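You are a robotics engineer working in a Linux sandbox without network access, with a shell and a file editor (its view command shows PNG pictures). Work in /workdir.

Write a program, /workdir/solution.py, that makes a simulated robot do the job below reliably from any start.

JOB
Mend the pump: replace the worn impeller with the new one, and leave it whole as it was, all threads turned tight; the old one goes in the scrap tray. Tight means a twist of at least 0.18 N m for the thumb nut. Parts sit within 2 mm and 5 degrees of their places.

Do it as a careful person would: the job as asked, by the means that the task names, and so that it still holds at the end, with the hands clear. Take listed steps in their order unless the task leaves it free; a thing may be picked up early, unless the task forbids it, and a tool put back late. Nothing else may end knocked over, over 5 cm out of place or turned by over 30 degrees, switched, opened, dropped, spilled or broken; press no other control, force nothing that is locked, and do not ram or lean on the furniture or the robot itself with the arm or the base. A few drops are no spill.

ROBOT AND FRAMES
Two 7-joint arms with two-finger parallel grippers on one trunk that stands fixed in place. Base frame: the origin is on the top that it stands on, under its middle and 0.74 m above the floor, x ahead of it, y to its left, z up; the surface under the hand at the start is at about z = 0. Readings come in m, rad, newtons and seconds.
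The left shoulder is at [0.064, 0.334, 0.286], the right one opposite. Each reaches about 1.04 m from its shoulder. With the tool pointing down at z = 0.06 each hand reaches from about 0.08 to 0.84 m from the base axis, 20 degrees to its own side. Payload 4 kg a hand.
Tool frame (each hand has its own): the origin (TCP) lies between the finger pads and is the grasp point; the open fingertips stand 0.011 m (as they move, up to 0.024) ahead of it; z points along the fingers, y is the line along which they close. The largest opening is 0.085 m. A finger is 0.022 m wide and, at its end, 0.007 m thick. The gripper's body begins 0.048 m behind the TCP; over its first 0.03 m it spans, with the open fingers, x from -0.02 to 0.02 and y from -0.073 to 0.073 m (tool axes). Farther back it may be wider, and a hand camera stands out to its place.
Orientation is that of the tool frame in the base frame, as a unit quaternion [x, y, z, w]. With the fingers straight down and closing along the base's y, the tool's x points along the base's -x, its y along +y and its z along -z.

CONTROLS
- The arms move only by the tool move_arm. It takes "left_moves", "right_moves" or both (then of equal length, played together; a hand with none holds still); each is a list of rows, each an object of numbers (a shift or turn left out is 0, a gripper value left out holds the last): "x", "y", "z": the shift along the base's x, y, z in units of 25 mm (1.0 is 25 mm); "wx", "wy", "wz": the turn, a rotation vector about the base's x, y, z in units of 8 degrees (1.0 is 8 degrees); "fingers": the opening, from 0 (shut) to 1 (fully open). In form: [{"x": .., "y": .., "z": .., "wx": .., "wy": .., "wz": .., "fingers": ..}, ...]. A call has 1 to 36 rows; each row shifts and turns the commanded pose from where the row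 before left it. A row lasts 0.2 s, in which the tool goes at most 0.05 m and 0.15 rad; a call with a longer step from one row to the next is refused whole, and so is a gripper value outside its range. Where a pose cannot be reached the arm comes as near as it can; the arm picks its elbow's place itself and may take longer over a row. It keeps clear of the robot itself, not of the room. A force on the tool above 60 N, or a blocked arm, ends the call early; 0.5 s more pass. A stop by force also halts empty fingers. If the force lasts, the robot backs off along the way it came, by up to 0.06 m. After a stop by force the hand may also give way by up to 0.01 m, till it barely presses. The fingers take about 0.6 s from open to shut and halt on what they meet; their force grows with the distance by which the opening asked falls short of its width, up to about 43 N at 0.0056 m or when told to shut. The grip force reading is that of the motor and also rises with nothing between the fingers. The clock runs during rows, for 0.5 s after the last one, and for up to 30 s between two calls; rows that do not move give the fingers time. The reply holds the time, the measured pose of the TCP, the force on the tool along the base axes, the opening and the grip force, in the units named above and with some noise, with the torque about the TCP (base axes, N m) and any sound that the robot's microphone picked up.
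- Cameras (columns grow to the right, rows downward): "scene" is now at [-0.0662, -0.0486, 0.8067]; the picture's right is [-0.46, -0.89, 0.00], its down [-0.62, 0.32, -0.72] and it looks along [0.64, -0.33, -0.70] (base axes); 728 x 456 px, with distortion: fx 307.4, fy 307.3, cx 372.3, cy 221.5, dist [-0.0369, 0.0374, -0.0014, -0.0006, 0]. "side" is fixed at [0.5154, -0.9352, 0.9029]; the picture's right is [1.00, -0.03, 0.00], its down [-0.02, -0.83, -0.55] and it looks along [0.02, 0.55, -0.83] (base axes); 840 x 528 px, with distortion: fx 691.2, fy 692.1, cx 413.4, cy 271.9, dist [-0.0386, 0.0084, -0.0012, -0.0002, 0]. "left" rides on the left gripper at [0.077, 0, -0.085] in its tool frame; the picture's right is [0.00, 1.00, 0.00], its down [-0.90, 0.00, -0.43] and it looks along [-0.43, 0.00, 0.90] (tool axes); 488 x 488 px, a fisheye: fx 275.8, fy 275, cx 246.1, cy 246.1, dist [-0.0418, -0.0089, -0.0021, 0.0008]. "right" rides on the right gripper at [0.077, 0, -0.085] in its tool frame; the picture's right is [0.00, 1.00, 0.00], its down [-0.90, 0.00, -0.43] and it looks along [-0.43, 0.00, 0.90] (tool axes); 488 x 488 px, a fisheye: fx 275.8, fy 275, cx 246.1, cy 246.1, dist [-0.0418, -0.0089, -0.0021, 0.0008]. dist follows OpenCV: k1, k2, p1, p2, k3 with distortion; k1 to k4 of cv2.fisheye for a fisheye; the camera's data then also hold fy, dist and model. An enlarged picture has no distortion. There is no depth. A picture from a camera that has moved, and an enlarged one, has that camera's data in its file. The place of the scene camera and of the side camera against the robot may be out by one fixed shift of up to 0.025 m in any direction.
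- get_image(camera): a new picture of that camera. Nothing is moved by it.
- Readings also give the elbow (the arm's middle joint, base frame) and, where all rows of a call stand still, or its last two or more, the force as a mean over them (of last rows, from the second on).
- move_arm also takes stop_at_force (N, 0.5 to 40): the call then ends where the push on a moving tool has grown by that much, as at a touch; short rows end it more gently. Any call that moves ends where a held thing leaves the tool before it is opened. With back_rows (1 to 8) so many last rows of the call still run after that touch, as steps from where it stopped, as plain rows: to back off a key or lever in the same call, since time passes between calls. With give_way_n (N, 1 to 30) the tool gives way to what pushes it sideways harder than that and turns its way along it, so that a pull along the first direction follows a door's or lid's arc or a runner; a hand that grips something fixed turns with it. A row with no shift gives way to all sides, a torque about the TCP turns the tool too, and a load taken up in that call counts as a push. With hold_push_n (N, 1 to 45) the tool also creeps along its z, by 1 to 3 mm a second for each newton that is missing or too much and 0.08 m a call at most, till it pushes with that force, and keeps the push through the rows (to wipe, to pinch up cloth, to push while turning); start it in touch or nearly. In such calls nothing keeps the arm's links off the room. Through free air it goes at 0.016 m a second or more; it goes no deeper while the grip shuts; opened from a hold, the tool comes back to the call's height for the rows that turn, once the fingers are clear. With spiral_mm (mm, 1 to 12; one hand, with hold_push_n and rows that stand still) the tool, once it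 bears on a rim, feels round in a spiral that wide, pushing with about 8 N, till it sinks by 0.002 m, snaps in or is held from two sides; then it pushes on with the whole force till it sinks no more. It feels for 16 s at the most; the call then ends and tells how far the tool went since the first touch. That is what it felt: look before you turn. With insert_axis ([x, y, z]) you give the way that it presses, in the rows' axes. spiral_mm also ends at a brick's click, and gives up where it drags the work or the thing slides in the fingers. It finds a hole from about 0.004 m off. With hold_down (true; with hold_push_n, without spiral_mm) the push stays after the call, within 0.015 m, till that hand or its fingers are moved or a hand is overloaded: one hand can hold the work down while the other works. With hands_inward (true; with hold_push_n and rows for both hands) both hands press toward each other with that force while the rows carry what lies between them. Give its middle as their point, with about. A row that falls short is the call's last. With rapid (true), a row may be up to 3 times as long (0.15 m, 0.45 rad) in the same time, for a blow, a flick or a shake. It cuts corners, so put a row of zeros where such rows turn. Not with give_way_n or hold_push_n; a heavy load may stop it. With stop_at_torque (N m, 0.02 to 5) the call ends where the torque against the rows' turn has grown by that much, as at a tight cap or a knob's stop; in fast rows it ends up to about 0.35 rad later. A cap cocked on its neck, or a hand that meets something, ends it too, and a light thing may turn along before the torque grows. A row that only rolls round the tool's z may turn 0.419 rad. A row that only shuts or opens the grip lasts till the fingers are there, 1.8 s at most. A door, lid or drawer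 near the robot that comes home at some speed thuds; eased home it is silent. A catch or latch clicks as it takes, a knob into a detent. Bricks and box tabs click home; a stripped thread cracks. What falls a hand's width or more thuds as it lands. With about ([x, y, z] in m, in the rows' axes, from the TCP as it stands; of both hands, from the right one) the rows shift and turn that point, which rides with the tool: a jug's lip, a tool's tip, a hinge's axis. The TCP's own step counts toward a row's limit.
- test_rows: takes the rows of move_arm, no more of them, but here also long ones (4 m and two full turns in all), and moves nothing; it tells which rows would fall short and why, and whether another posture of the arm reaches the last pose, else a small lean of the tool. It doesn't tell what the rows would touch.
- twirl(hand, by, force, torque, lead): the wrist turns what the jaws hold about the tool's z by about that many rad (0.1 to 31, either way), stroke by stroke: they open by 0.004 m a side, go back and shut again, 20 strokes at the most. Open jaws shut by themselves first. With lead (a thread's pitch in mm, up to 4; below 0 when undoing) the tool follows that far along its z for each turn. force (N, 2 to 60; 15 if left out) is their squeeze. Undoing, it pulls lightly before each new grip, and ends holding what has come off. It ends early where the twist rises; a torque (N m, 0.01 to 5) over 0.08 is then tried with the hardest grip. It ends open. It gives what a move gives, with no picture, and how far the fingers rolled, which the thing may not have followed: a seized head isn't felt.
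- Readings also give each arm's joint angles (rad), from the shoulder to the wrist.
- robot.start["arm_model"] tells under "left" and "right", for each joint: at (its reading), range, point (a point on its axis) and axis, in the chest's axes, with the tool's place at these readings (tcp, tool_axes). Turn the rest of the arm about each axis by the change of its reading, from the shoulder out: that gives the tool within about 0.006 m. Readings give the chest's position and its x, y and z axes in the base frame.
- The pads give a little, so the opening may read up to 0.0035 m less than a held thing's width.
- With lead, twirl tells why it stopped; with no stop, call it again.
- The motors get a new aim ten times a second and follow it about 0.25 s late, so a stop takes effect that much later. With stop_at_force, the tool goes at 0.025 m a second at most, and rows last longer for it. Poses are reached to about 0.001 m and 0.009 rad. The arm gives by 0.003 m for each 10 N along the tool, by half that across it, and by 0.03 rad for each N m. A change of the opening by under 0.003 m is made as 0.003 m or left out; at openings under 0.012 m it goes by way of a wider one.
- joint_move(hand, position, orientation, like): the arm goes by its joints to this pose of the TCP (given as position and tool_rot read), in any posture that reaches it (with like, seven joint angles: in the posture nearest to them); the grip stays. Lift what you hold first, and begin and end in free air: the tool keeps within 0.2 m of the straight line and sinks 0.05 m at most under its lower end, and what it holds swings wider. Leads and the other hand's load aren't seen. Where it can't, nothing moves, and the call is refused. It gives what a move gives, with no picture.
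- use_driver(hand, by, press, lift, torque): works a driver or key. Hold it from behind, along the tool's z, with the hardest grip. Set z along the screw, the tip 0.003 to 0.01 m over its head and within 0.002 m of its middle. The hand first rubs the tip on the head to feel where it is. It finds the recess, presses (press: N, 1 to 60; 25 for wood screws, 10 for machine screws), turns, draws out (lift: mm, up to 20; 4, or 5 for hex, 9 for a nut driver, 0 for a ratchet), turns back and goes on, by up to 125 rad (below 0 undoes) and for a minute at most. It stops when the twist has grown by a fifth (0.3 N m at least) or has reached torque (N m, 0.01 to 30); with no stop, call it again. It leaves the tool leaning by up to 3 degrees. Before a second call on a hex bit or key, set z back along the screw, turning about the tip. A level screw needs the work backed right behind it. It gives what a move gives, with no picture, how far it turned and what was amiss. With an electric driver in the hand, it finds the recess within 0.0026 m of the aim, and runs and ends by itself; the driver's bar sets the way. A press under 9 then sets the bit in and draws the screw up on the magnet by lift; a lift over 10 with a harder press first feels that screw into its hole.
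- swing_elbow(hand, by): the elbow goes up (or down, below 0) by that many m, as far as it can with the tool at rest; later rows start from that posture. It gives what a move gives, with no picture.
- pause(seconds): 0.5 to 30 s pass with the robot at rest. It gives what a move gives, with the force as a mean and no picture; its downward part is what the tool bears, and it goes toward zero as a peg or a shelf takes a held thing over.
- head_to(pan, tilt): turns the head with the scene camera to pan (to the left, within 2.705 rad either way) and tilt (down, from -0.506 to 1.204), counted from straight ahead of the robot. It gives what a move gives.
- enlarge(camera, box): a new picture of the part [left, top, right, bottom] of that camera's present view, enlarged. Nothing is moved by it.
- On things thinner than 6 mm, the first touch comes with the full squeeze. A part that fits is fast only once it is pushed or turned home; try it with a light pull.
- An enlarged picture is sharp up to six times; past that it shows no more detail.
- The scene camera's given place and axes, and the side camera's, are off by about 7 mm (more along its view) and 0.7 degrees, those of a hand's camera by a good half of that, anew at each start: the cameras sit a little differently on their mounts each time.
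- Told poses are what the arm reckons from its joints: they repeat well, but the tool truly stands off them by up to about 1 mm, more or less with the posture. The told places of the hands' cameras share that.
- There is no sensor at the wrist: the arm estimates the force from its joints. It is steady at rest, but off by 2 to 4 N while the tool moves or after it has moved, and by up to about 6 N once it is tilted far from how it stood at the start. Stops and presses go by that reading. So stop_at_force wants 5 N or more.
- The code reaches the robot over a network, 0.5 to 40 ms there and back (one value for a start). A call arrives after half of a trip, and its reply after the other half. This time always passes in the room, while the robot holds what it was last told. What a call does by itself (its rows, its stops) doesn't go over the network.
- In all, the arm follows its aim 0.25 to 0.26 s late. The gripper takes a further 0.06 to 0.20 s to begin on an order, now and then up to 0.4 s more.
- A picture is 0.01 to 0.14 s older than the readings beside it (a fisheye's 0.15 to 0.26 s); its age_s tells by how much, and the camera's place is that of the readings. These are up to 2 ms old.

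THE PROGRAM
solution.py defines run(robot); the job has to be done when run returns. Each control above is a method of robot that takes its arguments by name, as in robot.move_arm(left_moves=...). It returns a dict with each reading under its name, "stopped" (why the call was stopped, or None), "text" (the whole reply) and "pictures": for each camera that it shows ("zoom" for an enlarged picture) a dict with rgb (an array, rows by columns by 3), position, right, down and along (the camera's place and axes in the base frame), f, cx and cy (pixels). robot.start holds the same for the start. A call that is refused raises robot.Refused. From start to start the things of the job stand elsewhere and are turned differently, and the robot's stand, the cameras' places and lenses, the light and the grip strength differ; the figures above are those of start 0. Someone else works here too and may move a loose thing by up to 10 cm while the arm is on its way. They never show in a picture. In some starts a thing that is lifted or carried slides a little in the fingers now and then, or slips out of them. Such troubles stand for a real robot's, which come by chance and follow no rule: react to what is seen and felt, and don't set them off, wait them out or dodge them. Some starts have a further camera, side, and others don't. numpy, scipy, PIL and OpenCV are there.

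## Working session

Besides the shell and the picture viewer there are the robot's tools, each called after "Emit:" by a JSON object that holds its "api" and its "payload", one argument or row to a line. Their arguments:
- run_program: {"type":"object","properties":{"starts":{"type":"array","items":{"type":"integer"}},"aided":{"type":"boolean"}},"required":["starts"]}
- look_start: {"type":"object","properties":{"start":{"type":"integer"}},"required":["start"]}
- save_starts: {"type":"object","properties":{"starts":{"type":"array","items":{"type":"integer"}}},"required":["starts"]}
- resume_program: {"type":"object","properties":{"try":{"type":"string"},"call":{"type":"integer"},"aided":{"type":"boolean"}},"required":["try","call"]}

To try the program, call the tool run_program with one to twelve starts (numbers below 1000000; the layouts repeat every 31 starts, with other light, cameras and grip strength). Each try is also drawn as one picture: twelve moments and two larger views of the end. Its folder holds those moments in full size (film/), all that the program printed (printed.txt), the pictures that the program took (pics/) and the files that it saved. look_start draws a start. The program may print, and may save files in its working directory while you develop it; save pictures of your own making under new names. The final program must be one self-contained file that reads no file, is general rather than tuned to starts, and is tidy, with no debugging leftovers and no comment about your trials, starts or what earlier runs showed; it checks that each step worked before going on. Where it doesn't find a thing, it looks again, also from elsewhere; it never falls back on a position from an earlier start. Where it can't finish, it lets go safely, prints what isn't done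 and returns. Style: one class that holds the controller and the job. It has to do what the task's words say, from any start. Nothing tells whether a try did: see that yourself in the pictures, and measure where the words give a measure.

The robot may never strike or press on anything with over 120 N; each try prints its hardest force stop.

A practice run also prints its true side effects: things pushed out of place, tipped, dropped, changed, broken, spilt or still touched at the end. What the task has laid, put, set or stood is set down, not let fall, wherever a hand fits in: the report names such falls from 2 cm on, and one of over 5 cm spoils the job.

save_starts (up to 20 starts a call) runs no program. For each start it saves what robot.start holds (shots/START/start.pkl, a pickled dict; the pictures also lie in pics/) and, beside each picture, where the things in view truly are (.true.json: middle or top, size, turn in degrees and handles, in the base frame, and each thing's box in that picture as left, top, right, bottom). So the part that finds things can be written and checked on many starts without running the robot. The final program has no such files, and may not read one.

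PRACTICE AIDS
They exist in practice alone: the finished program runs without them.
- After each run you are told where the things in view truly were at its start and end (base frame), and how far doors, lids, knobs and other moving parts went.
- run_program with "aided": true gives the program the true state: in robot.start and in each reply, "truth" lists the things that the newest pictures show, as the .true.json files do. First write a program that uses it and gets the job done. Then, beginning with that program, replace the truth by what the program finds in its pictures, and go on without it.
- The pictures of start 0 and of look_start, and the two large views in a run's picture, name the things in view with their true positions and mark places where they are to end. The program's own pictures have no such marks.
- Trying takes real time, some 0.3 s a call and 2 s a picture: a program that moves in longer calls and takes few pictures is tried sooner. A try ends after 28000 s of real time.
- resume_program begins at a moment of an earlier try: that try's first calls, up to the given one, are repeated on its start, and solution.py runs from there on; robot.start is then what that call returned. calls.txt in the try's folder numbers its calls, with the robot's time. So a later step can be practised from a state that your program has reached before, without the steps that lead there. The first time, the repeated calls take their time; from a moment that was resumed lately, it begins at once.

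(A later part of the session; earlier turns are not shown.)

```bash
cd /workdir; cat runs/017_start2/printed.txt | sed -e 's/stopped in row/STOP/' | cut -c1-175 | sed -n '102,400p' | grep -v "   \. |" | awk 'NR<70'
```

```text
 543.2 #403 touch 0.2 | [497.8 478.1 140.4] yaw -45 F [0.5 0.1 0.5] Tz 0.19 w 25.5 j7 -1.412 el [0.33 0.26 0.6 ] STOP 8 (left hand): the force on the tool changed by as much a
 550.6 #409 stroke 0 0.17 | [497.1 478.4 137.5] yaw 134 F [-5.   1.6 -1.4] Tz 0.23 w 25.5 j7 0.279 el [0.23 0.63 0.52] 
 562.2 #416 stroke 1 0.13 | [497.6 478.3 137.3] yaw 135 F [-1.9 -0.7  0.7] Tz 0.18 w 25.5 j7 0.278 el [0.23 0.63 0.52] 
 570.4 #423 stroke 2 0.05 | [498.4 477.3 136.9] yaw -64 F [ 2.   1.8 -1. ] Tz 0.07 w 25.5 j7 -1.239 el [0.31 0.29 0.62] STOP 2 (left hand): the torque grew by the amount asked
 571.4 #424 twist 0.02 | [498.4 477.3 136.9] yaw -64 F [ 1.2  1.2 -1. ] Tz 0.07 w 25.5 j7 -1.239 el [0.31 0.29 0.62] 
 573.1 #426 twist -0.04 | [498.4 477.3 136.9] yaw -67 F [ 0.2  0.1 -1. ] Tz 0.01 w 25.5 j7 -1.192 el [0.31 0.3  0.62] 
 574.8 #428 twist -0.04 | [498.3 477.3 136.9] yaw -70 F [ 0.   0.3 -1.1] Tz 0.01 w 25.5 j7 -1.152 el [0.31 0.3  0.62] 
 576.5 #430 twist -0.15 | [498.3 477.3 136.9] yaw -73 F [ 0.6  0.  -0.9] Tz -0.1 w 25.5 j7 -1.105 el [0.31 0.3  0.62] 
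 578.2 #432 twist -0.09 | [498.3 477.3 136.9] yaw -76 F [ 1.   1.1 -1.1] Tz -0.04 w 25.5 j7 -1.061 el [0.31 0.3  0.63] 
 580.0 #434 twist -0.04 | [498.2 477.2 136.9] yaw -79 F [ 0.7  0.3 -1.2] Tz 0.01 w 25.3 j7 -1.019 el [0.3  0.31 0.63] 
 581.7 #436 twist 0.06 | [498.2 477.2 136.9] yaw -81 F [ 1.2  0.1 -0.6] Tz 0.11 w 25.3 j7 -0.981 el [0.3  0.31 0.63] 
 583.4 #438 twist 0.12 | [498.1 477.2 136.8] yaw -85 F [ 1.1  0.3 -0.9] Tz 0.17 w 25.3 j7 -0.932 el [0.3  0.31 0.63] 
 585.1 #440 twist 0.14 | [498.1 477.2 136.8] yaw -88 F [ 1.2  0.2 -0.1] Tz 0.19 w 25.3 j7 -0.892 el [0.3  0.31 0.63] 
 586.9 #442 twist 0.12 | [498.1 477.2 136.8] yaw -91 F [ 0.3  0.2 -0.4] Tz 0.17 w 25.3 j7 -0.846 el [0.3  0.31 0.63] 
 588.6 #444 twist 0.05 | [498.  477.2 136.7] yaw -94 F [ 0.7  0.  -0.8] Tz 0.1 w 25.3 j7 -0.801 el [0.3  0.32 0.63] 
 590.3 #446 twist 0.09 | [498.  477.2 136.7] yaw -97 F [ 0.6  0.2 -0.2] Tz 0.14 w 25.3 j7 -0.757 el [0.3  0.32 0.63] 
 592.0 #448 twist 0.08 | [498.  477.2 136.7] yaw -100 F [ 0.8 -0.4 -0.2] Tz 0.13 w 25.3 j7 -0.717 el [0.3  0.32 0.63] 
 593.7 #450 twist 0.1 | [498.  477.2 136.6] yaw -103 F [ 0.9 -0.7  0.1] Tz 0.15 w 25.3 j7 -0.677 el [0.3  0.32 0.63] 
 596.4 #453 slack -0.03 | [497.9 477.3 136.8] yaw -106 F [ 1.2 -0.3 -0.5] Tz 0.18 w 36.0 j7 -0.63 el [0.3  0.32 0.63] 
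 602.8 #460 stroke 3 0.15 | [498.7 477.2 136.8] yaw -58 F [ 1.7  0.8 -0.1] Tz 0.14 w 25.3 j7 -1.035 el [0.36 0.22 0.56] STOP 2 (left hand): the torque grew by the amount asked
 603.8 #461 twist 0.0 | [498.8 477.2 136.7] yaw -58 F [ 1.5  0.  -0.2] Tz 0.15 w 25.3 j7 -1.038 el [0.36 0.22 0.56] 
 605.5 #463 twist 0.05 | [498.8 477.2 136.7] yaw -61 F [ 1.5  0.4 -0.7] Tz 0.2 w 25.3 j7 -0.997 el [0.36 0.22 0.56] 
 607.3 #465 twist -0.01 | [498.8 477.2 136.7] yaw -64 F [ 0.1 -0.4 -0.2] Tz 0.14 w 25.3 j7 -0.955 el [0.36 0.22 0.56] 
 609.0 #467 twist -0.04 | [498.7 477.1 136.7] yaw -67 F [-0.5 -0.3 -0.1] Tz 0.11 w 25.3 j7 -0.908 el [0.36 0.23 0.57] 
 610.7 #469 twist 0.0 | [498.7 477.1 136.7] yaw -69 F [-0.4 -0.5 -0.2] Tz 0.15 w 25.3 j7 -0.867 el [0.35 0.23 0.57] 
 612.4 #471 twist 0.01 | [498.7 477.1 136.7] yaw -73 F [-0.3 -0.7 -0.3] Tz 0.16 w 25.3 j7 -0.822 el [0.35 0.23 0.57] 
 614.1 #473 twist -0.14 | [498.5 477.1 136.7] yaw -76 F [ 0.5 -0.5 -0.4] Tz 0.01 w 25.3 j7 -0.77 el [0.35 0.23 0.57] 
 615.9 #475 twist -0.08 | [498.5 477.1 136.7] yaw -79 F [ 1.  -1.4  0.1] Tz 0.07 w 25.3 j7 -0.73 el [0.35 0.23 0.58] 
 617.6 #477 twist -0.06 | [498.5 477.1 136.7] yaw -82 F [ 0.2 -1.2  0.1] Tz 0.09 w 25.3 j7 -0.686 el [0.35 0.24 0.58] 
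 619.3 #479 twist -0.04 | [498.4 477.1 136.7] yaw -85 F [ 0.3 -0.9 -0.3] Tz 0.11 w 25.3 j7 -0.628 el [0.35 0.24 0.58] 
 621.0 #481 twist -0.08 | [498.4 477.1 136.6] yaw -88 F [ 0.9 -0.7 -0.5] Tz 0.07 w 25.3 j7 -0.586 el [0.35 0.24 0.58] 
 622.8 #483 twist -0.04 | [498.4 477.1 136.6] yaw -90 F [1.4 0.1 0. ] Tz 0.11 w 25.3 j7 -0.546 el [0.34 0.24 0.58] 
 624.5 #485 twist -0.04 | [498.1 477.2 136.6] yaw -94 F [1.  0.5 0. ] Tz 0.11 w 25.3 j7 -0.499 el [0.34 0.24 0.58] 
 626.2 #487 twist -0.01 | [498.1 477.2 136.6] yaw -97 F [1.2 0.4 0.3] Tz 0.14 w 25.3 j7 -0.454 el [0.34 0.24 0.59] 
 628.8 #490 slack -0.01 | [498.  477.2 136.6] yaw -100 F [ 1.5 -0.3 -0.1] Tz 0.15 w 36.0 j7 -0.412 el [0.34 0.25 0.59] 
 637.6 #497 stroke 4 0.05 | [497.3 478.5 136.3] yaw 135 F [-2.5  2.9  1.9] Tz 0.13 w 25.3 j7 0.712 el [0.24 0.5  0.62] 
 648.1 #504 stroke 5 0.16 | [497.5 478.2 135.1] yaw 135 F [-1.   2.5  0.3] Tz 0.16 w 25.3 j7 0.419 el [0.23 0.58 0.58] 
 658.4 #511 stroke 6 0.21 | [497.3 478.2 135. ] yaw 142 F [-0.2 -0.2  0.8] Tz 0.18 w 25.3 j7 0.347 el [0.23 0.57 0.59] STOP 8 (left hand): the torque grew by the amount asked;
 659.4 #512 twist -0.06 | [497.3 478.2 135. ] yaw 142 F [-0.1 -0.9  0.9] Tz 0.15 w 25.3 j7 0.349 el [0.23 0.57 0.59] 
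 661.1 #514 twist -0.1 | [497.4 478.2 135. ] yaw 139 F [ 0.6 -1.3  0.6] Tz 0.11 w 25.3 j7 0.391 el [0.23 0.57 0.59] 
 662.9 #516 twist 0.01 | [497.4 478.3 135. ] yaw 136 F [ 0.9 -1.   0. ] Tz 0.22 w 25.3 j7 0.44 el [0.23 0.57 0.59] 
 664.6 #518 twist -0.1 | [497.4 478.3 135. ] yaw 133 F [ 0.5 -0.4 -0.6] Tz 0.11 w 25.3 j7 0.489 el [0.23 0.57 0.58] 
 666.3 #520 twist -0.06 | [497.4 478.3 134.9] yaw 130 F [ 1.1 -1.1 -0.3] Tz 0.15 w 25.3 j7 0.529 el [0.23 0.57 0.58] 
 668.0 #522 twist -0.05 | [497.5 478.4 134.9] yaw 127 F [ 0.5 -1.3 -0.4] Tz 0.16 w 25.3 j7 0.578 el [0.23 0.58 0.58] 
 669.8 #524 twist -0.05 | [497.5 478.4 134.9] yaw 124 F [ 0.5 -1.   0. ] Tz 0.16 w 25.3 j7 0.62 el [0.23 0.58 0.58] 
 671.5 #526 twist -0.15 | [497.5 478.4 134.9] yaw 121 F [ 0.5 -1.2  0. ] Tz 0.06 w 25.3 j7 0.67 el [0.23 0.58 0.58] 
 673.2 #528 twist -0.12 | [497.6 478.4 134.9] yaw 118 F [ 0.1 -0.3 -0.3] Tz 0.09 w 25.3 j7 0.714 el [0.23 0.58 0.58] 
 674.9 #530 twist -0.04 | [497.6 478.4 134.9] yaw 115 F [-0.3 -0.1 -0.8] Tz 0.17 w 25.3 j7 0.759 el [0.23 0.58 0.57] 
 676.6 #532 twist -0.1 | [497.6 478.4 134.9] yaw 112 F [-0.4 -0.4 -0.3] Tz 0.11 w 25.3 j7 0.796 el [0.23 0.59 0.57] 
 678.4 #534 twist -0.06 | [497.7 478.4 134.9] yaw 109 F [-0.7 -0.5 -0.8] Tz 0.15 w 25.3 j7 0.84 el [0.23 0.59 0.57] 
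 680.1 #536 twist 0.0 | [497.7 478.5 134.9] yaw 106 F [ 0.2 -0.3  0. ] Tz 0.21 w 25.3 j7 0.888 el [0.23 0.59 0.57] 
 681.8 #538 twist 0.0 | [497.7 478.5 134.9] yaw 103 F [ 0.3 -0.2 -0.3] Tz 0.21 w 25.3 j7 0.937 el [0.23 0.6  0.56] 
 684.4 #541 slack 0.11 | [497.8 478.4 134.8] yaw 100 F [ 0.9 -0.3 -0.5] Tz 0.1 w 36.0 j7 0.977 el [0.23 0.6  0.56] 
 692.8 #548 stroke 7 0.01 | [498.3 477.7 134.5] yaw -67 F [ 2.3  1.  -0.2] Tz 0.21 w 25.3 j7 -1.023 el [0.33 0.26 0.6 ] STOP 2 (left hand): the torque grew by the amount asked
 693.8 #549 twist 0.2 | [498.3 477.7 134.5] yaw -67 F [1.3 1.2 0. ] Tz 0.21 w 25.3 j7 -1.025 el [0.33 0.26 0.6 ] 
 695.5 #551 twist 0.2 | [498.3 477.7 134.4] yaw -70 F [ 1.6  0.8 -0.4] Tz 0.21 w 25.3 j7 -0.984 el [0.33 0.26 0.6 ] 
 697.3 #553 twist 0.24 | [498.4 477.6 134.4] yaw -73 F [ 1.3 -0.4 -0.2] Tz 0.25 w 25.3 j7 -0.946 el [0.33 0.26 0.6 ] 
 699.0 #555 twist 0.23 | [498.4 477.6 134.4] yaw -76 F [1.5 0.1 0. ] Tz 0.24 w 25.3 j7 -0.901 el [0.33 0.26 0.6 ] 
 700.7 #557 twist 0.23 | [498.3 477.6 134.4] yaw -79 F [0.8 0.7 0. ] Tz 0.24 w 25.3 j7 -0.853 el [0.33 0.27 0.6 ] 
 702.4 #559 twist 0.26 | [498.3 477.6 134.4] yaw -82 F [ 0.7  0.2 -0.1] Tz 0.27 w 25.3 j7 -0.812 el [0.33 0.27 0.61] 
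 704.1 #561 twist 0.21 | [498.3 477.6 134.4] yaw -85 F [-0.4  0.5  0.2] Tz 0.22 w 25.3 j7 -0.771 el [0.33 0.27 0.61] 
 705.9 #563 twist 0.13 | [498.3 477.6 134.4] yaw -88 F [ 0.1  0.1 -0.4] Tz 0.14 w 25.3 j7 -0.728 el [0.33 0.27 0.61] 
 707.6 #565 twist 0.15 | [498.3 477.6 134.4] yaw -91 F [-0.4 -0.2 -0.7] Tz 0.16 w 25.3 j7 -0.681 el [0.32 0.28 0.61] 
 709.3 #567 twist 0.09 | [498.3 477.6 134.4] yaw -94 F [-0.2  0.   0. ] Tz 0.1 w 25.3 j7 -0.639 el [0.32 0.28 0.61] 
 711.0 #569 twist 0.14 | [498.3 477.6 134.4] yaw -97 F [ 0.  -0.2 -0.1] Tz 0.15 w 25.3 j7 -0.599 el [0.32 0.28 0.61] 
 712.7 #571 twist 0.11 | [498.3 477.6 134.4] yaw -100 F [-0.4  0.2  0. ] Tz 0.12 w 25.3 j7 -0.555 el [0.32 0.28 0.61] 
 714.5 #573 twist 0.15 | [498.3 477.6 134.4] yaw -103 F [-0.6  0.8 -0.6] Tz 0.16 w 25.3 j7 -0.515 el [0.32 0.28 0.62] 
 716.2 #575 twist 0.12 | [498.2 477.6 134.4] yaw -106 F [ 0.   0.3 -0.2] Tz 0.13 w 25.3 j7 -0.468 el [0.32 0.29 0.62] 
 718.8 #578 slack -0.03 | [498.2 477.6 134.3] yaw -109 F [ 0.   0.2 -0.3] Tz 0.16 w 36.0 j7 -0.422 el [0.32 0.29 0.62] 
```

View /workdir/runs/017_start2/film.png

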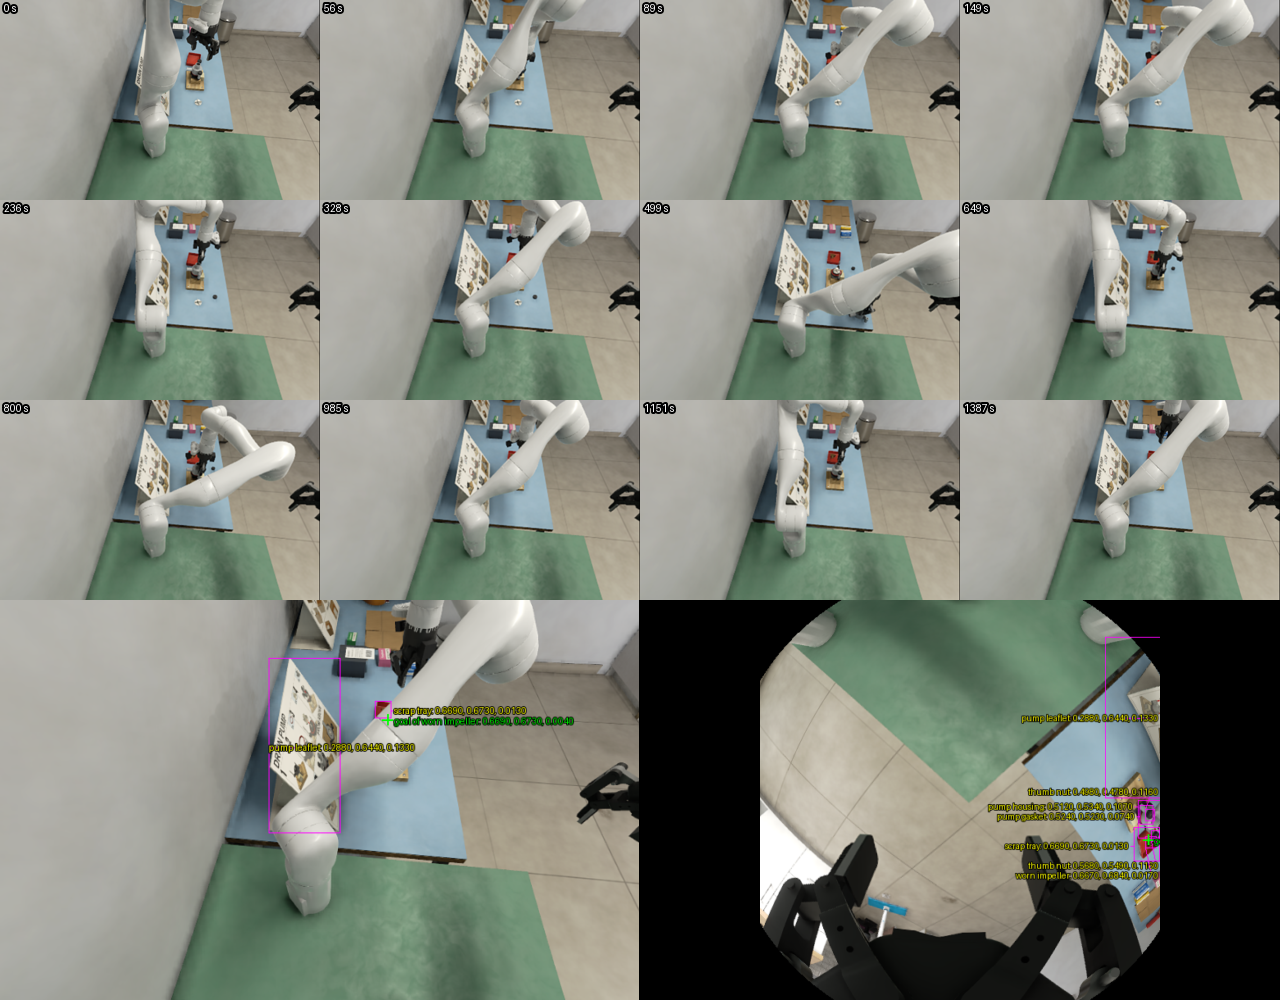

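```bash
cd /workdir; grep -l twirl runs/*/solution.py; for f in $(grep -l twirl runs/*/solution.py); do d=$(dirname $f); echo == $d; grep -i -E "twirl|twist|rolled" $d/printed.txt | cut -c1-260 | head -12; done; sed -n '400,412p' runs/017_start2/calls.txt | cut -c1-200
```

```text
runs/004_start0/solution.py
runs/005_start0/solution.py
runs/006_start0/solution.py
runs/007_start0/solution.py
runs/008_start0/solution.py
runs/009_start0/solution.py
runs/010_start0/solution.py
runs/011_start0/solution.py
runs/012_start0/solution.py
runs/013_start0/solution.py
== runs/004_start0
twirl t 59.7 [0.4785, -0.4273, 0.1383] rv [  -0.29   -0.   -135.48] F [-0.7, 1.3, 1.6] T [-0.2, -0.16, 0.07] w 0.0388 gf 0.0 j7 0.932 stop None ['fingers rolled: -6.283', 'strokes: 4']
fingers rolled: -6.283
== runs/005_start0
twirl t 100.1 [0.4784, -0.4272, 0.1392] tilt [-0.4 -0. ] yaw -135.9 F [-1.4, 1.5, 0.4] T [-0.16, -0.27, 0.03] w 0.0388 gf 0.0 j7 0.771  ['fingers rolled: -6.283', 'strokes: 4']
twirl t 140.6 [0.4787, -0.4275, 0.1405] tilt [-1.1  0.2] yaw -136.1 F [-1.7, 1.2, 0.2] T [-0.1, -0.36, 0.02] w 0.0388 gf 0.1 j7 0.778  ['fingers rolled: -6.283', 'strokes: 4']
twirl t 180.8 [0.479, -0.4273, 0.1422] tilt [-1.3  0.7] yaw -136.3 F [-0.6, 1.4, -0.8] T [-0.01, -0.17, -0.06] w 0.0388 gf 0.1 j7 0.778  ['fingers rolled: -6.283', 'strokes: 4']
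twirl t 221.0 [0.479, -0.4277, 0.1433] tilt [-1.5  1.4] yaw -136.4 F [-1.8, 1.7, 0.2] T [-0.16, -0.45, -0.01] w 0.0388 gf 0.0 j7 0.789  ['fingers rolled: -6.283', 'strokes: 4']
twirl t 262.5 [0.479, -0.4273, 0.1441] tilt [-1.4  1.1] yaw -136.5 F [-1.1, 0.1, 0.7] T [0.09, -0.22, 0.0] w 0.0388 gf 0.0 j7 0.77  ['fingers rolled: -6.283', 'strokes: 4']
twirl t 271.7 [0.4796, -0.4279, 0.1497] tilt [-1.4  1.2] yaw 23.4 F [-1.0, 1.0, -1.4] T [-0.22, -0.22, 0.01] w 0.0258 gf 43.3 j7 3.005 it has come off its thread and is still held ['fingers rolled: -2.793', 'strokes: 2', 'stopped: it has come off its thread an
== runs/006_start0
twirl t 287.6 [0.5081, -0.4386, 0.1581] tilt [ 1.1 -0.8] yaw 45.8 F [-3.3, 1.1, 0.3] T [0.04, -0.65, -0.02] w 0.0 gf 34.0 j7 3.074 the jaws are shut, and hold nothing ['fingers rolled: 0.0', 'strokes: 0', 'stopped: the jaws are shut, and hold nothing']
twirl t 290.6 [0.5072, -0.4374, 0.1579] tilt [0. 0.] yaw 45.4 F [-2.7, -0.6, -1.4] T [0.23, -0.52, 0.06] w 0.0 gf 35.0 j7 3.058 the jaws are shut, and hold nothing ['fingers rolled: 0.0', 'strokes: 0', 'stopped: the jaws are shut, and hold nothing']
== runs/007_start0
== runs/008_start0
== runs/009_start0
== runs/010_start0
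== runs/011_start0
== runs/012_start0
twirl t 662.2 [0.4778, -0.4267, 0.1377] tilt [ 1.2 -0.5] yaw 163.3 F [-2.5, 2.1, -0.8] T [-0.29, -0.5, 0.01] w 0.0384 gf 0.2 j7 -0.604 the twist at the wrist rose to the torque asked for ['fingers rolled: 0.524', 'strokes: 2']
twirl t 673.3 [0.4778, -0.4266, 0.1376] tilt [ 1.2 -0.4] yaw 161.9 F [-1.7, 1.8, 1.6] T [-0.22, -0.3, 0.02] w 0.0381 gf 0.0 j7 -0.613 the twist at the wrist rose to the torque asked for ['fingers rolled: 0.017', 'strokes: 2']
twirl t 684.7 [0.4782, -0.4267, 0.1378] tilt [ 1.2 -0.5] yaw 161.0 F [-2.4, 0.8, 1.0] T [-0.14, -0.55, 0.03] w 0.0381 gf 0.1 j7 -0.614 the twist at the wrist rose to the torque asked for ['fingers rolled: 0.017', 'strokes: 2']
== runs/013_start0
400 540.0 s pause
401 540.0 s enlarge
402 541.1 s move_arm
403 543.2 s move_arm
404 544.1 s move_arm
405 544.8 s move_arm
406 545.8 s pause
407 546.7 s move_arm
408 547.4 s move_arm
409 550.6 s move_arm
410 552.3 s move_arm
411 555.8 s move_arm
412 556.5 s move_arm
```

```bash
cd /workdir; cat runs/017_start2/printed.txt | sed -e 's/stopped in row/STOP/' | cut -c1-150 | sed -n '102,700p' | grep -v "   \. |" | awk 'NR>=70' | grep -n -B22 "STEP 7" | cut -c1-140; cat runs/017_start2/printed.txt | cut -c1-140 | tail -16
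```

```text
38- 856.5 #688 twist 0.12 | [497.8 477.4 133.5] yaw -128 F [ 0.7  0.6 -0.4] Tz 0.17 w 25.3 j7 0.323 el [0.39 0.19 0.5 ] 
39- 858.2 #690 twist 0.0 | [497.8 477.4 133.5] yaw -131 F [ 1.   0.9 -0.8] Tz 0.05 w 25.3 j7 0.37 el [0.39 0.19 0.5 ] 
40- 860.0 #692 twist -0.04 | [497.7 477.4 133.5] yaw -134 F [1.2 0.4 0.1] Tz 0.01 w 25.3 j7 0.417 el [0.39 0.19 0.5 ] 
41- 861.7 #694 twist 0.01 | [497.7 477.5 133.5] yaw -137 F [0.9 0.3 0.2] Tz 0.06 w 25.3 j7 0.464 el [0.39 0.19 0.51] 
42- 863.4 #696 twist 0.0 | [497.7 477.5 133.4] yaw -140 F [ 0.8  0.8 -0.1] Tz 0.05 w 25.3 j7 0.52 el [0.39 0.19 0.51] 
43- 865.1 #698 twist 0.03 | [497.7 477.5 133.4] yaw -143 F [ 1.1  1.1 -0.5] Tz 0.08 w 25.3 j7 0.565 el [0.39 0.19 0.51] 
44- 866.8 #700 twist -0.06 | [497.7 477.6 133.4] yaw -146 F [ 1.2  0.3 -0.8] Tz -0.01 w 25.3 j7 0.609 el [0.39 0.19 0.51] 
45- 868.6 #702 twist 0.06 | [497.7 477.6 133.4] yaw -149 F [ 1.4  0.4 -0.9] Tz 0.11 w 25.3 j7 0.656 el [0.38 0.19 0.52] 
46- 870.3 #704 twist 0.1 | [497.6 477.6 133.4] yaw -152 F [ 1.6  0.2 -0.9] Tz 0.15 w 25.3 j7 0.707 el [0.38 0.2  0.52] 
47- 872.0 #706 twist 0.14 | [497.6 477.6 133.4] yaw -155 F [ 1.5 -0.3 -0.6] Tz 0.19 w 25.3 j7 0.761 el [0.38 0.2  0.52] 
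48- 873.7 #708 twist 0.08 | [497.5 477.6 133.4] yaw -158 F [ 1.5  0.1 -1. ] Tz 0.13 w 25.3 j7 0.806 el [0.38 0.2  0.52] 
49- 875.4 #710 twist 0.08 | [497.5 477.6 133.4] yaw -161 F [ 0.5  0.2 -1. ] Tz 0.13 w 25.3 j7 0.853 el [0.38 0.2  0.53] 
50- 877.2 #712 twist 0.15 | [497.5 477.7 133.4] yaw -164 F [ 0.6 -0.2 -0.4] Tz 0.2 w 25.3 j7 0.897 el [0.38 0.2  0.53] 
51- 878.9 #714 twist 0.2 | [497.4 477.7 133.4] yaw -167 F [ 1.5  1.  -0.4] Tz 0.25 w 25.3 j7 0.942 el [0.38 0.2  0.53] 
52- 881.5 #717 slack 0.1 | [497.4 477.7 133.4] yaw -170 F [ 1.2  0.2 -0.9] Tz 0.15 w 36.0 j7 0.991 el [0.37 0.2  0.54] 
53- 894.1 #724 stroke 15 0.17 | [496.8 477.1 132.7] yaw -148 F [0.9 0.4 0.1] Tz 0.04 w 25.3 j7 0.668 el [0.39 0.19 0.51] STOP 20 (left hand)
54- 895.1 #725 twist 0.03 | [496.8 477.1 132.7] yaw -148 F [ 0.9 -0.2 -0.4] Tz 0.2 w 25.3 j7 0.663 el [0.39 0.19 0.5 ] 
55- 896.9 #727 twist 0.13 | [496.7 477.2 132.6] yaw -151 F [ 1.5 -1.1 -0.1] Tz 0.3 w 25.3 j7 0.703 el [0.39 0.19 0.51] 
56- 898.6 #729 twist 0.27 | [496.7 477.2 132.6] yaw -153 F [ 1.2 -2.  -0.4] Tz 0.44 w 25.3 j7 0.749 el [0.39 0.19 0.51] 
57- 900.3 #731 twist 0.05 | [496.7 477.3 132.6] yaw -156 F [ 1.6 -1.5 -0.8] Tz 0.22 w 25.3 j7 0.796 el [0.38 0.19 0.52] 
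58- 902.0 #733 twist 0.36 | [496.6 477.4 132.5] yaw -159 F [ 1.8 -1.6 -0.9] Tz 0.53 w 24.8 j7 0.843 el [0.38 0.19 0.52] 
59- 904.1 #735 slack 0.31 | [496.6 477.4 132.5] yaw -160 F [ 1.3 -1.7 -0.8] Tz 0.22 w 36.0 j7 0.852 el [0.38 0.19 0.52] 
60:=== STEP 7 call 737
1359.6 #1170 twist -0.24 | [569.  548.  133.5] yaw -66 F [ 0.5  1.1 -1.1] Tz 0.06 w 25.3 j7 -0.838 el [0.44 0.26 0.46] 
1361.3 #1172 twist -0.21 | [569.  548.1 133.5] yaw -69 F [1.6 1.8 0.5] Tz 0.09 w 25.3 j7 -0.791 el [0.44 0.26 0.46] 
1363.1 #1174 twist -0.25 | [569.  548.1 133.4] yaw -72 F [ 1.1  1.4 -0.3] Tz 0.05 w 25.3 j7 -0.745 el [0.44 0.26 0.47] 
1364.8 #1176 twist -0.04 | [569.  548.  133.4] yaw -75 F [0.8 1.  0.4] Tz 0.26 w 25.3 j7 -0.7 el [0.43 0.26 0.47] 
1366.5 #1178 twist -0.26 | [569.  548.  133.4] yaw -78 F [1.2 1.1 0. ] Tz 0.04 w 25.3 j7 -0.653 el [0.43 0.27 0.47] 
1368.2 #1180 twist 0.2 | [569.  548.  133.4] yaw -81 F [1.6 1.  0.8] Tz 0.5 w 25.3 j7 -0.606 el [0.43 0.26 0.47] 
1369.9 #1182 twist -0.32 | [568.9 548.  133.4] yaw -84 F [0.7 1.1 0.1] Tz -0.02 w 25.3 j7 -0.55 el [0.43 0.27 0.47] 
1371.7 #1184 twist 0.12 | [568.9 547.9 133.4] yaw -87 F [2.  0.5 0. ] Tz 0.42 w 25.3 j7 -0.508 el [0.43 0.27 0.48] 
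1373.4 #1186 twist 0.27 | [568.9 547.9 133.4] yaw -90 F [ 1.8  0.8 -1.1] Tz 0.57 w 25.3 j7 -0.454 el [0.43 0.27 0.48] 
1375.1 #1188 twist 0.08 | [568.9 547.8 133.4] yaw -92 F [ 1.7  1.4 -0.4] Tz 0.38 w 25.3 j7 -0.405 el [0.43 0.27 0.48] 
1376.8 #1190 twist 0.27 | [568.8 547.7 133.4] yaw -95 F [ 2.3  0.  -0.3] Tz 0.57 w 25.5 j7 -0.358 el [0.43 0.27 0.48] 
1378.5 #1192 twist 0.13 | [568.8 547.7 133.4] yaw -98 F [ 1.4 -0.1  0.5] Tz 0.43 w 25.5 j7 -0.311 el [0.43 0.27 0.48] 
1380.3 #1194 twist 0.25 | [568.6 547.4 133.3] yaw -101 F [ 1.2 -0.7  0.1] Tz 0.55 w 25.5 j7 -0.267 el [0.43 0.27 0.48] 
1382.0 #1196 twist 0.09 | [568.5 547.2 133.2] yaw -105 F [-1.3 -3.   1.3] Tz 0.39 w 25.5 j7 -0.199 el [0.43 0.27 0.48] 
1384.6 #1199 slack 0.27 | [569.3 548.2 133. ] yaw -108 F [ 0.2  1.1 -0.3] Tz 0.12 w 36.0 j7 -0.145 el [0.42 0.27 0.49] 
DONE
```

```bash
cd /workdir; cat > solution.py <<'EOF'
import numpy as np
from scipy.spatial.transform import Rotation as R
np.set_printoptions(suppress=True, linewidth=250, precision=2)
def run(robot):
    h='left'
    def yaw(s):
        m=R.from_quat(s[h+'_tool_rot']).as_matrix()@np.diag([-1,1,-1]); return np.degrees(np.arctan2(m[1,0]-m[0,1],m[0,0]+m[1,1]))
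    def read(tag,n=10,sec=0.5):
        ss=[robot.pause(seconds=sec) for _ in range(n)]
        t=np.array([s[h+'_wrist_torque'][2] for s in ss])
        print(tag,'yaw %.1f'%yaw(ss[-1]),'w',ss[-1][h+'_gripper_width'],'mean %.3f sd %.3f'%(t.mean(),t.std()),t)
        return ss[-1]
    def mv(rows,**k): return robot.move_arm(left_moves=rows,**k)
    s=read('start'); print(s['text'])
    read('long',4,3)
    ss=[mv([{}]*5) for _ in range(5)]; print('rows',[s[h+'_wrist_torque'][2] for s in ss]); print(ss[-1]['text'])
    ss=[robot.get_image(camera='left') for _ in range(1)]; print(list(ss[0].keys()))
    for i in range(8):
        mv([{'wz':-3/8}]); read('step%d'%i)
    mv([{'fingers':0.42}]); read('open')
    mv([{'fingers':0.0}]); read('shut')
    mv([{'fingers':0.42}]); read('open')
    for i in range(4):
        mv([{'wz':3/8}]); read('free back%d'%i)
    for i in range(4):
        mv([{'wz':-3/8}]); read('free fwd%d'%i)
EOF
```

```text
(no output)
```

Emit:
{"api": "resume_program", "payload": {
  "try": "017_start2",
  "call": 724
}}

```text
start 2: the program ran to its end; ended at 1132 s after 229 calls; force stops 0; side effects: pump worn was dropped, not set down; picture: runs/018_start2/film.png
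truly, at the start (base frame, m): pump gasket middle [0.524, 0.523, 0.074], turned 45.0 degrees; pump housing middle [0.512, 0.534, 0.107], turned 45.0 degrees; new impeller middle [0.412, 0.385, 0.013], turned -32.0 degrees; thumb nut middle [0.498, 0.478, 0.116], turned 45.0 degrees; thumb nut middle [0.568, 0.549, 0.116], turned 45.0 degrees; scrap tray top [0.652, 0.659, 0.004], turned 37.0 degrees; pump leaflet middle [0.288, 0.644, 0.133], turned 49.0 degrees; scrap tray middle [0.652, 0.659, 0.013], turned 37.0 degrees
truly, at the end (base frame, m): pump gasket middle [0.524, 0.523, 0.074], turned 45.0 degrees; pump housing middle [0.512, 0.534, 0.107], turned 45.0 degrees; new impeller middle [0.524, 0.523, 0.093], turned -32.0 degrees; thumb nut middle [0.498, 0.478, 0.116], turned -156.0 degrees; thumb nut middle [0.695, 0.514, 0.007], turned -134.0 degrees; worn impeller middle [0.667, 0.684, 0.017], turned -86.0 degrees; scrap tray top [0.669, 0.673, 0.004], turned 40.0 degrees; pump leaflet middle [0.288, 0.644, 0.133], turned 49.0 degrees; scrap tray middle [0.669, 0.673, 0.013], turned 40.0 degrees
0.188, 0.5059]
right_position: [0.3762, 0.0038, 0.377]
right_tool_rot: [0.0, 1.0, -0.001, 0.0]
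right_ft_force: [-0.9, 0.6, 0.1]
right_mean force: [-0.95, 0.52, 0.13]
right_wrist_torque: [-0.14, -0.1, 0.0]
right_gripper_width: 0.0853
right_finger_force: 0.0
right_joint angles: [0.846, 0.353, 0.058, 1.201, -0.019, 1.59, 2.347]
right_elbow: [0.1599, -0.2251, 0.681]
left joints allow a turn about the tool's z of: [4.189, -3.84]
chest position: [-0.0001, 0.0001, 0.2857]
chest axes: [[1.0, 0.0, 0.0], [0.0, 1.0, 0.0], [0.0, 0.0, 1.0]]
head pan, tilt: [0.885, 0.92]
['stopped', 'text', 'taken', 'pictures']
step0 yaw -150.8 w 0.0248 mean 0.265 sd 0.092 [0.31 0.19 0.37 0.1  0.35 0.29 0.28 0.22 0.39 0.15]
step1 yaw -153.8 w 0.0253 mean 0.174 sd 0.121 [0.15 0.2  0.25 0.12 0.2  0.03 0.34 0.04 0.39 0.02]
step2 yaw -156.6 w 0.0253 mean 0.216 sd 0.123 [0.26 0.4  0.13 0.07 0.3  0.35 0.09 0.02 0.29 0.25]
step3 yaw -159.7 w 0.0253 mean 0.110 sd 0.121 [ 0.2   0.33  0.01  0.12  0.31  0.04  0.    0.04  0.07 -0.02]
step4 yaw -162.6 w 0.0253 mean 0.299 sd 0.102 [0.14 0.38 0.4  0.37 0.21 0.26 0.24 0.38 0.44 0.17]
step5 yaw -165.6 w 0.0253 mean 0.287 sd 0.106 [0.29 0.08 0.28 0.3  0.31 0.41 0.42 0.4  0.24 0.14]
step6 yaw -168.7 w 0.0253 mean 0.177 sd 0.058 [0.26 0.16 0.13 0.13 0.15 0.13 0.12 0.17 0.23 0.29]
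step7 yaw -171.6 w 0.0253 mean 0.306 sd 0.135 [0.53 0.2  0.46 0.24 0.38 0.19 0.35 0.12 0.43 0.16]
open yaw -172.1 w 0.036 mean 0.128 sd 0.004 [0.13 0.13 0.13 0.13 0.13 0.12 0.13 0.12 0.13 0.13]
shut yaw -171.9 w 0.0253 mean 0.222 sd 0.090 [0.16 0.21 0.17 0.31 0.09 0.09 0.38 0.25 0.28 0.28]
open yaw -171.9 w 0.036 mean 0.051 sd 0.003 [0.05 0.06 0.05 0.05 0.05 0.05 0.05 0.05 0.05 0.05]
free back0 yaw -168.7 w 0.036 mean 0.087 sd 0.005 [0.08 0.09 0.09 0.09 0.08 0.08 0.09 0.09 0.09 0.09]
free back1 yaw -166.1 w 0.036 mean 0.126 sd 0.005 [0.12 0.13 0.13 0.13 0.13 0.13 0.12 0.13 0.12 0.12]
free back2 yaw -163.0 w 0.036 mean 0.217 sd 0.006 [0.21 0.22 0.21 0.21 0.23 0.22 0.22 0.22 0.21 0.22]
free back3 yaw -160.0 w 0.036 mean 0.180 sd 0.004 [0.18 0.18 0.18 0.18 0.17 0.18 0.18 0.18 0.19 0.18]
free fwd0 yaw -162.6 w 0.036 mean 0.106 sd 0.005 [0.1  0.1  0.1  0.1  0.11 0.11 0.11 0.11 0.11 0.11]
free fwd1 yaw -165.7 w 0.036 mean 0.201 sd 0.005 [0.19 0.2  0.2  0.2  0.2  0.2  0.21 0.21 0.2  0.2 ]
free fwd2 yaw -168.6 w 0.036 mean 0.212 sd 0.004 [0.22 0.22 0.21 0.21 0.21 0.21 0.21 0.21 0.21 0.21]
free fwd3 yaw -171.7 w 0.036 mean 0.209 sd 0.003 [0.21 0.21 0.21 0.21 0.21 0.21 0.21 0.2  0.21 0.21]
```

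```bash
cd /workdir; head -60 runs/018_start2/printed.txt | cut -c1-200
```

```text
start yaw -148.0 w 0.0253 mean 0.204 sd 0.074 [0.2  0.1  0.24 0.12 0.18 0.16 0.16 0.34 0.23 0.31]
t: 904.2
left_position: [0.4969, 0.477, 0.1325]
left_tool_rot: [0.961, 0.276, -0.001, -0.001]
left_ft_force: [1.0, 0.0, -0.3]
left_mean force: [0.9, -0.66, -0.21]
left_wrist_torque: [0.03, -0.05, 0.31]
left_gripper_width: 0.0253
left_finger_force: 49.2
left_joint angles: [0.438, 1.007, 1.461, 1.745, -1.021, 1.384, 0.663]
left_elbow: [0.3901, 0.188, 0.5059]
right_position: [0.3762, 0.0038, 0.377]
right_tool_rot: [0.0, 1.0, -0.001, 0.0]
right_ft_force: [-0.7, 0.5, 0.2]
right_mean force: [-0.85, 0.47, 0.23]
right_wrist_torque: [-0.14, -0.09, 0.01]
right_gripper_width: 0.0853
right_finger_force: 0.0
right_joint angles: [0.846, 0.353, 0.058, 1.201, -0.019, 1.59, 2.347]
right_elbow: [0.1599, -0.2251, 0.681]
chest position: [-0.0001, 0.0001, 0.2857]
chest axes: [[1.0, 0.0, 0.0], [0.0, 1.0, 0.0], [0.0, 0.0, 1.0]]
head pan, tilt: [0.885, 0.92]
long yaw -148.0 w 0.0253 mean 0.212 sd 0.123 [0.22 0.41 0.11 0.11]
rows [0.33, 0.14, 0.16, 0.4, 0.44]
t: 925.8
left_position: [0.4968, 0.477, 0.1324]
left_tool_rot: [0.961, 0.276, -0.001, -0.001]
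left_ft_force: [0.9, -0.5, -0.3]
left_mean force: [0.77, -0.61, -0.3]
left_wrist_torque: [0.23, -0.07, 0.44]
left_gripper_width: 0.0253
left_finger_force: 49.6
left_joint angles: [0.438, 1.007, 1.461, 1.747, -1.021, 1.384, 0.663]
left_elbow: [0.39, 0.188, 0.5059]
right_position: [0.3762, 0.0038, 0.377]
right_tool_rot: [0.0, 1.0, -0.001, 0.0]
right_ft_force: [-0.9, 0.6, 0.1]
right_mean force: [-0.95, 0.52, 0.13]
right_wrist_torque: [-0.14, -0.1, 0.0]
right_gripper_width: 0.0853
right_finger_force: 0.0
right_joint angles: [0.846, 0.353, 0.058, 1.201, -0.019, 1.59, 2.347]
right_elbow: [0.1599, -0.2251, 0.681]
left joints allow a turn about the tool's z of: [4.189, -3.84]
chest position: [-0.0001, 0.0001, 0.2857]
chest axes: [[1.0, 0.0, 0.0], [0.0, 1.0, 0.0], [0.0, 0.0, 1.0]]
head pan, tilt: [0.885, 0.92]
['stopped', 'text', 'taken', 'pictures']
step0 yaw -150.8 w 0.0248 mean 0.265 sd 0.092 [0.31 0.19 0.37 0.1  0.35 0.29 0.28 0.22 0.39 0.15]
step1 yaw -153.8 w 0.0253 mean 0.174 sd 0.121 [0.15 0.2  0.25 0.12 0.2  0.03 0.34 0.04 0.39 0.02]
step2 yaw -156.6 w 0.0253 mean 0.216 sd 0.123 [0.26 0.4  0.13 0.07 0.3  0.35 0.09 0.02 0.29 0.25]
step3 yaw -159.7 w 0.0253 mean 0.110 sd 0.121 [ 0.2   0.33  0.01  0.12  0.31  0.04  0.    0.04  0.07 -0.02]
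step4 yaw -162.6 w 0.0253 mean 0.299 sd 0.102 [0.14 0.38 0.4  0.37 0.21 0.26 0.24 0.38 0.44 0.17]
step5 yaw -165.6 w 0.0253 mean 0.287 sd 0.106 [0.29 0.08 0.28 0.3  0.31 0.41 0.42 0.4  0.24 0.14]
step6 yaw -168.7 w 0.0253 mean 0.177 sd 0.058 [0.26 0.16 0.13 0.13 0.15 0.13 0.12 0.17 0.23 0.29]
step7 yaw -171.6 w 0.0253 mean 0.306 sd 0.135 [0.53 0.2  0.46 0.24 0.38 0.19 0.35 0.12 0.43 0.16]
open yaw -172.1 w 0.036 mean 0.128 sd 0.004 [0.13 0.13 0.13 0.13 0.13 0.12 0.13 0.12 0.13 0.13]
shut yaw -171.9 w 0.0253 mean 0.222 sd 0.090 [0.16 0.21 0.17 0.31 0.09 0.09 0.38 0.25 0.28 0.28]
open yaw -171.9 w 0.036 mean 0.051 sd 0.003 [0.05 0.06 0.05 0.05 0.05 0.05 0.05 0.05 0.05 0.05]
```

```bash
cd /workdir; for r in 011 012 013; do echo == $r; cat runs/${r}_start0/printed.txt | cut -c1-170 | tail -42 | head -42; done | grep -v "^$" | sed -e 's/tilt \[[^]]*\]//' | cut -c1-140 | head -110
```

```text
== 011
grip t 508.1 [0.4141, -0.5196, 0.0738]  yaw 45.1 F [-2.8, 0.0, 0.9] T [0.18, -0.42, 0.1] w 0.0279 gf 42.7 j7 -1.021  
down t 517.8 [0.5235, -0.4533, 0.1486]  yaw 45.1 F [-1.6, 1.4, 1.4] T [-0.18, -0.44, 0.11] w 0.0279 gf 43.0 j7 -1.431 stopped in row 19 (rig
push t 519.4 [0.5236, -0.4532, 0.1486]  yaw 45.2 F [-1.6, 1.4, 1.3] T [-0.17, -0.43, 0.11] w 0.0279 gf 43.3 j7 -1.431 stopped in row 4 (righ
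   TRUTH [('pump housing', [0.534, -0.442, 0.109], -45.0, 2)]
grip t 528.4 [0.423, -0.3538, 0.0285]  yaw 45.0 F [-1.7, 1.1, 1.6] T [-0.15, -0.32, 0.03] w 0.0258 gf 42.2 j7 -1.26  
over t 535.4 [0.4772, -0.4272, 0.1572]  yaw -135.2 F [-1.8, 0.9, 0.7] T [-0.09, -0.45, 0.05] w 0.0258 gf 43.4 j7 0.407  
on t 537.9 [0.4787, -0.4264, 0.144]  yaw -135.1 F [-1.0, 2.6, 2.3] T [-0.31, -0.35, 0.05] w 0.0258 gf 42.8 j7 0.386 stopped in row 10 (right
   TRUTH [('thumb nut', [0.478, -0.427, 0.122], -46.0, 0), ('thumb nut', [0.374, -0.403, 0.007], -70.0, 0)]
press t 538.7 [0.4787, -0.4265, 0.144]  yaw -135.1 F [1.9, 2.9, 2.6] T [-0.17, -0.19, 0.06] w 0.0258 gf 42.8 j7 0.389  
turned 0.50 t 541.3 [0.4782, -0.4276, 0.1428]  yaw 45.0 F [1.1, -0.7, 0.0] T [0.03, -0.34, 0.07] w 0.0258 gf 42.6 j7 -1.258  
   TRUTH [('thumb nut', [0.478, -0.427, 0.121], 134.0, 0), ('thumb nut', [0.374, -0.403, 0.007], -70.0, 0)]
turned 1.00 t 549.9 [0.4796, -0.4258, 0.1413]  yaw 45.0 F [1.0, 1.4, 0.8] T [0.13, -0.48, 0.07] w 0.0258 gf 43.2 j7 -1.255  
   TRUTH [('thumb nut', [0.478, -0.427, 0.121], -46.0, 0), ('thumb nut', [0.374, -0.403, 0.007], -70.0, 0)]
turned 1.50 t 558.2 [0.4794, -0.4259, 0.1411]  yaw 44.8 F [2.2, 3.7, 0.5] T [-0.14, -0.1, 0.09] w 0.0258 gf 42.9 j7 -1.255  
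turned 2.00 t 566.1 [0.4796, -0.4259, 0.1411]  yaw 45.0 F [-0.2, 4.1, -0.3] T [-0.39, -0.62, -0.02] w 0.0258 gf 43.0 j7 -1.258  
turned 2.50 t 574.3 [0.4794, -0.4259, 0.1406]  yaw 45.0 F [1.5, 1.0, -1.0] T [0.14, -0.52, 0.03] w 0.0258 gf 42.7 j7 -1.251  
turned 3.00 t 582.2 [0.4791, -0.4265, 0.1396]  yaw 44.6 F [1.1, 0.5, 0.3] T [-0.07, -0.53, 0.07] w 0.0258 gf 42.3 j7 -1.258  
turned 3.50 t 590.5 [0.4796, -0.426, 0.1387]  yaw 44.9 F [2.1, 0.9, -1.2] T [0.21, -0.17, 0.07] w 0.0258 gf 42.6 j7 -1.255  
turned 4.00 t 599.0 [0.4793, -0.4261, 0.138]  yaw 44.8 F [2.9, 1.1, 0.6] T [-0.13, -0.4, 0.02] w 0.0258 gf 43.0 j7 -1.251  
turned 4.50 t 607.7 [0.4793, -0.426, 0.1385]  yaw 44.8 F [1.5, 0.7, 0.4] T [-0.11, -0.53, 0.02] w 0.0258 gf 42.6 j7 -1.255  
turned 5.00 t 615.6 [0.4795, -0.4261, 0.1378]  yaw 44.9 F [0.5, 1.8, 0.5] T [-0.07, -0.6, -0.06] w 0.0255 gf 42.8 j7 -1.251  
turned 5.50 t 623.9 [0.4794, -0.4263, 0.1368]  yaw 44.7 F [0.9, 1.4, 0.0] T [-0.02, -0.44, -0.02] w 0.0255 gf 42.7 j7 -1.251  
turned 6.00 t 632.0 [0.4793, -0.4261, 0.1369]  yaw 45.3 F [0.1, 0.5, -0.5] T [-0.04, -0.5, 0.25] w 0.0255 gf 42.7 j7 -1.248  
   TRUTH [('thumb nut', [0.478, -0.427, 0.116], -52.0, 0), ('thumb nut', [0.374, -0.403, 0.007], -70.0, 0)]
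== 012
loosen yaw 79.1 Tz 0.04 w 0.0252 None []
open yaw 79.1 Tz 0.03 w 0.0364 None []
free ccw yaw 165.5 Tz -0.02 w 0.036 None []
free cw yaw 159.4 Tz -0.03 w 0.0364 None []
grip yaw 159.4 Tz -0.01 w 0.0258 None []
0 yaw 155.3 Tz -0.02 w 0.0258 None []
1 yaw 150.6 Tz 0.05 w 0.0258 None []
2 yaw 146.2 Tz 0.0 w 0.0258 None []
3 yaw 141.5 Tz -0.03 w 0.0258 None []
4 yaw 137.2 Tz 0.15 w 0.0258 None []
5 yaw 132.6 Tz 0.18 w 0.0258 None []
6 yaw 127.9 Tz 0.27 w 0.0258 None []
7 yaw 123.5 Tz 0.46 w 0.0258 None []
8 yaw 119.1 Tz 0.35 w 0.0258 None []
9 yaw 114.6 Tz 0.38 w 0.0258 None []
10 yaw 109.7 Tz 0.34 w 0.0258 None []
11 yaw 105.1 Tz 0.24 w 0.0255 None []
   TRUTH [('thumb nut', [0.478, -0.427, 0.116], -66.0, 0), ('thumb nut', [0.374, -0.403, 0.007], -70.0, 0)]
twirl t 662.2 [0.4778, -0.4267, 0.1377]  yaw 163.3 F [-2.5, 2.1, -0.8] T [-0.29, -0.5, 0.01] w 0.0384 gf 0.2 j7 -0.604 the twist at the wris
   TRUTH [('thumb nut', [0.478, -0.427, 0.116], -60.0, 0), ('thumb nut', [0.374, -0.403, 0.007], -70.0, 0)]
twirl t 673.3 [0.4778, -0.4266, 0.1376]  yaw 161.9 F [-1.7, 1.8, 1.6] T [-0.22, -0.3, 0.02] w 0.0381 gf 0.0 j7 -0.613 the twist at the wrist
   TRUTH [('thumb nut', [0.478, -0.427, 0.116], -63.0, 0), ('thumb nut', [0.374, -0.403, 0.007], -70.0, 0)]
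twirl t 684.7 [0.4782, -0.4267, 0.1378]  yaw 161.0 F [-2.4, 0.8, 1.0] T [-0.14, -0.55, 0.03] w 0.0381 gf 0.1 j7 -0.614 the twist at the wris
   TRUTH [('thumb nut', [0.478, -0.427, 0.116], -64.0, 0), ('thumb nut', [0.374, -0.403, 0.007], -70.0, 0)]
grip yaw -112.9 Tz -0.02 w 0.0255 None []
0 yaw -118.2 Tz 0.47 w 0.0255 None []
1 yaw -123.4 Tz 0.45 w 0.0255 None []
2 yaw -129.3 Tz 0.49 w 0.0255 None []
3 yaw -135.3 Tz 0.46 w 0.0258 None []
4 yaw -141.3 Tz 0.31 w 0.0258 None []
5 yaw -147.2 Tz 0.21 w 0.0255 None []
6 yaw -152.7 Tz 0.32 w 0.0252 None []
7 yaw -158.0 Tz 0.54 w 0.0255 None []
8 yaw -163.7 Tz 0.34 w 0.0258 None []
9 yaw -169.7 Tz 0.29 w 0.0258 None []
10 yaw -175.8 Tz 0.24 w 0.0255 None []
11 yaw 178.4 Tz 0.31 w 0.0252 None []
12 yaw 173.1 Tz 0.52 w 0.0252 None []
13 yaw 167.6 Tz 0.58 w 0.0255 None []
   TRUTH [('thumb nut', [0.478, -0.427, 0.116], -80.0, 0), ('thumb nut', [0.374, -0.403, 0.007], -70.0, 0)]
== 013
45 -1.785 [0.2941, -0.2721, 0.631]
135 -0.74 [0.2409, -0.445, 0.6481]
225 0.237 [0.232, -0.6431, 0.5078]
315 1.721 [0.2831, -0.6457, 0.452]
90 -0.771 [0.2981, -0.2319, 0.6189]
```

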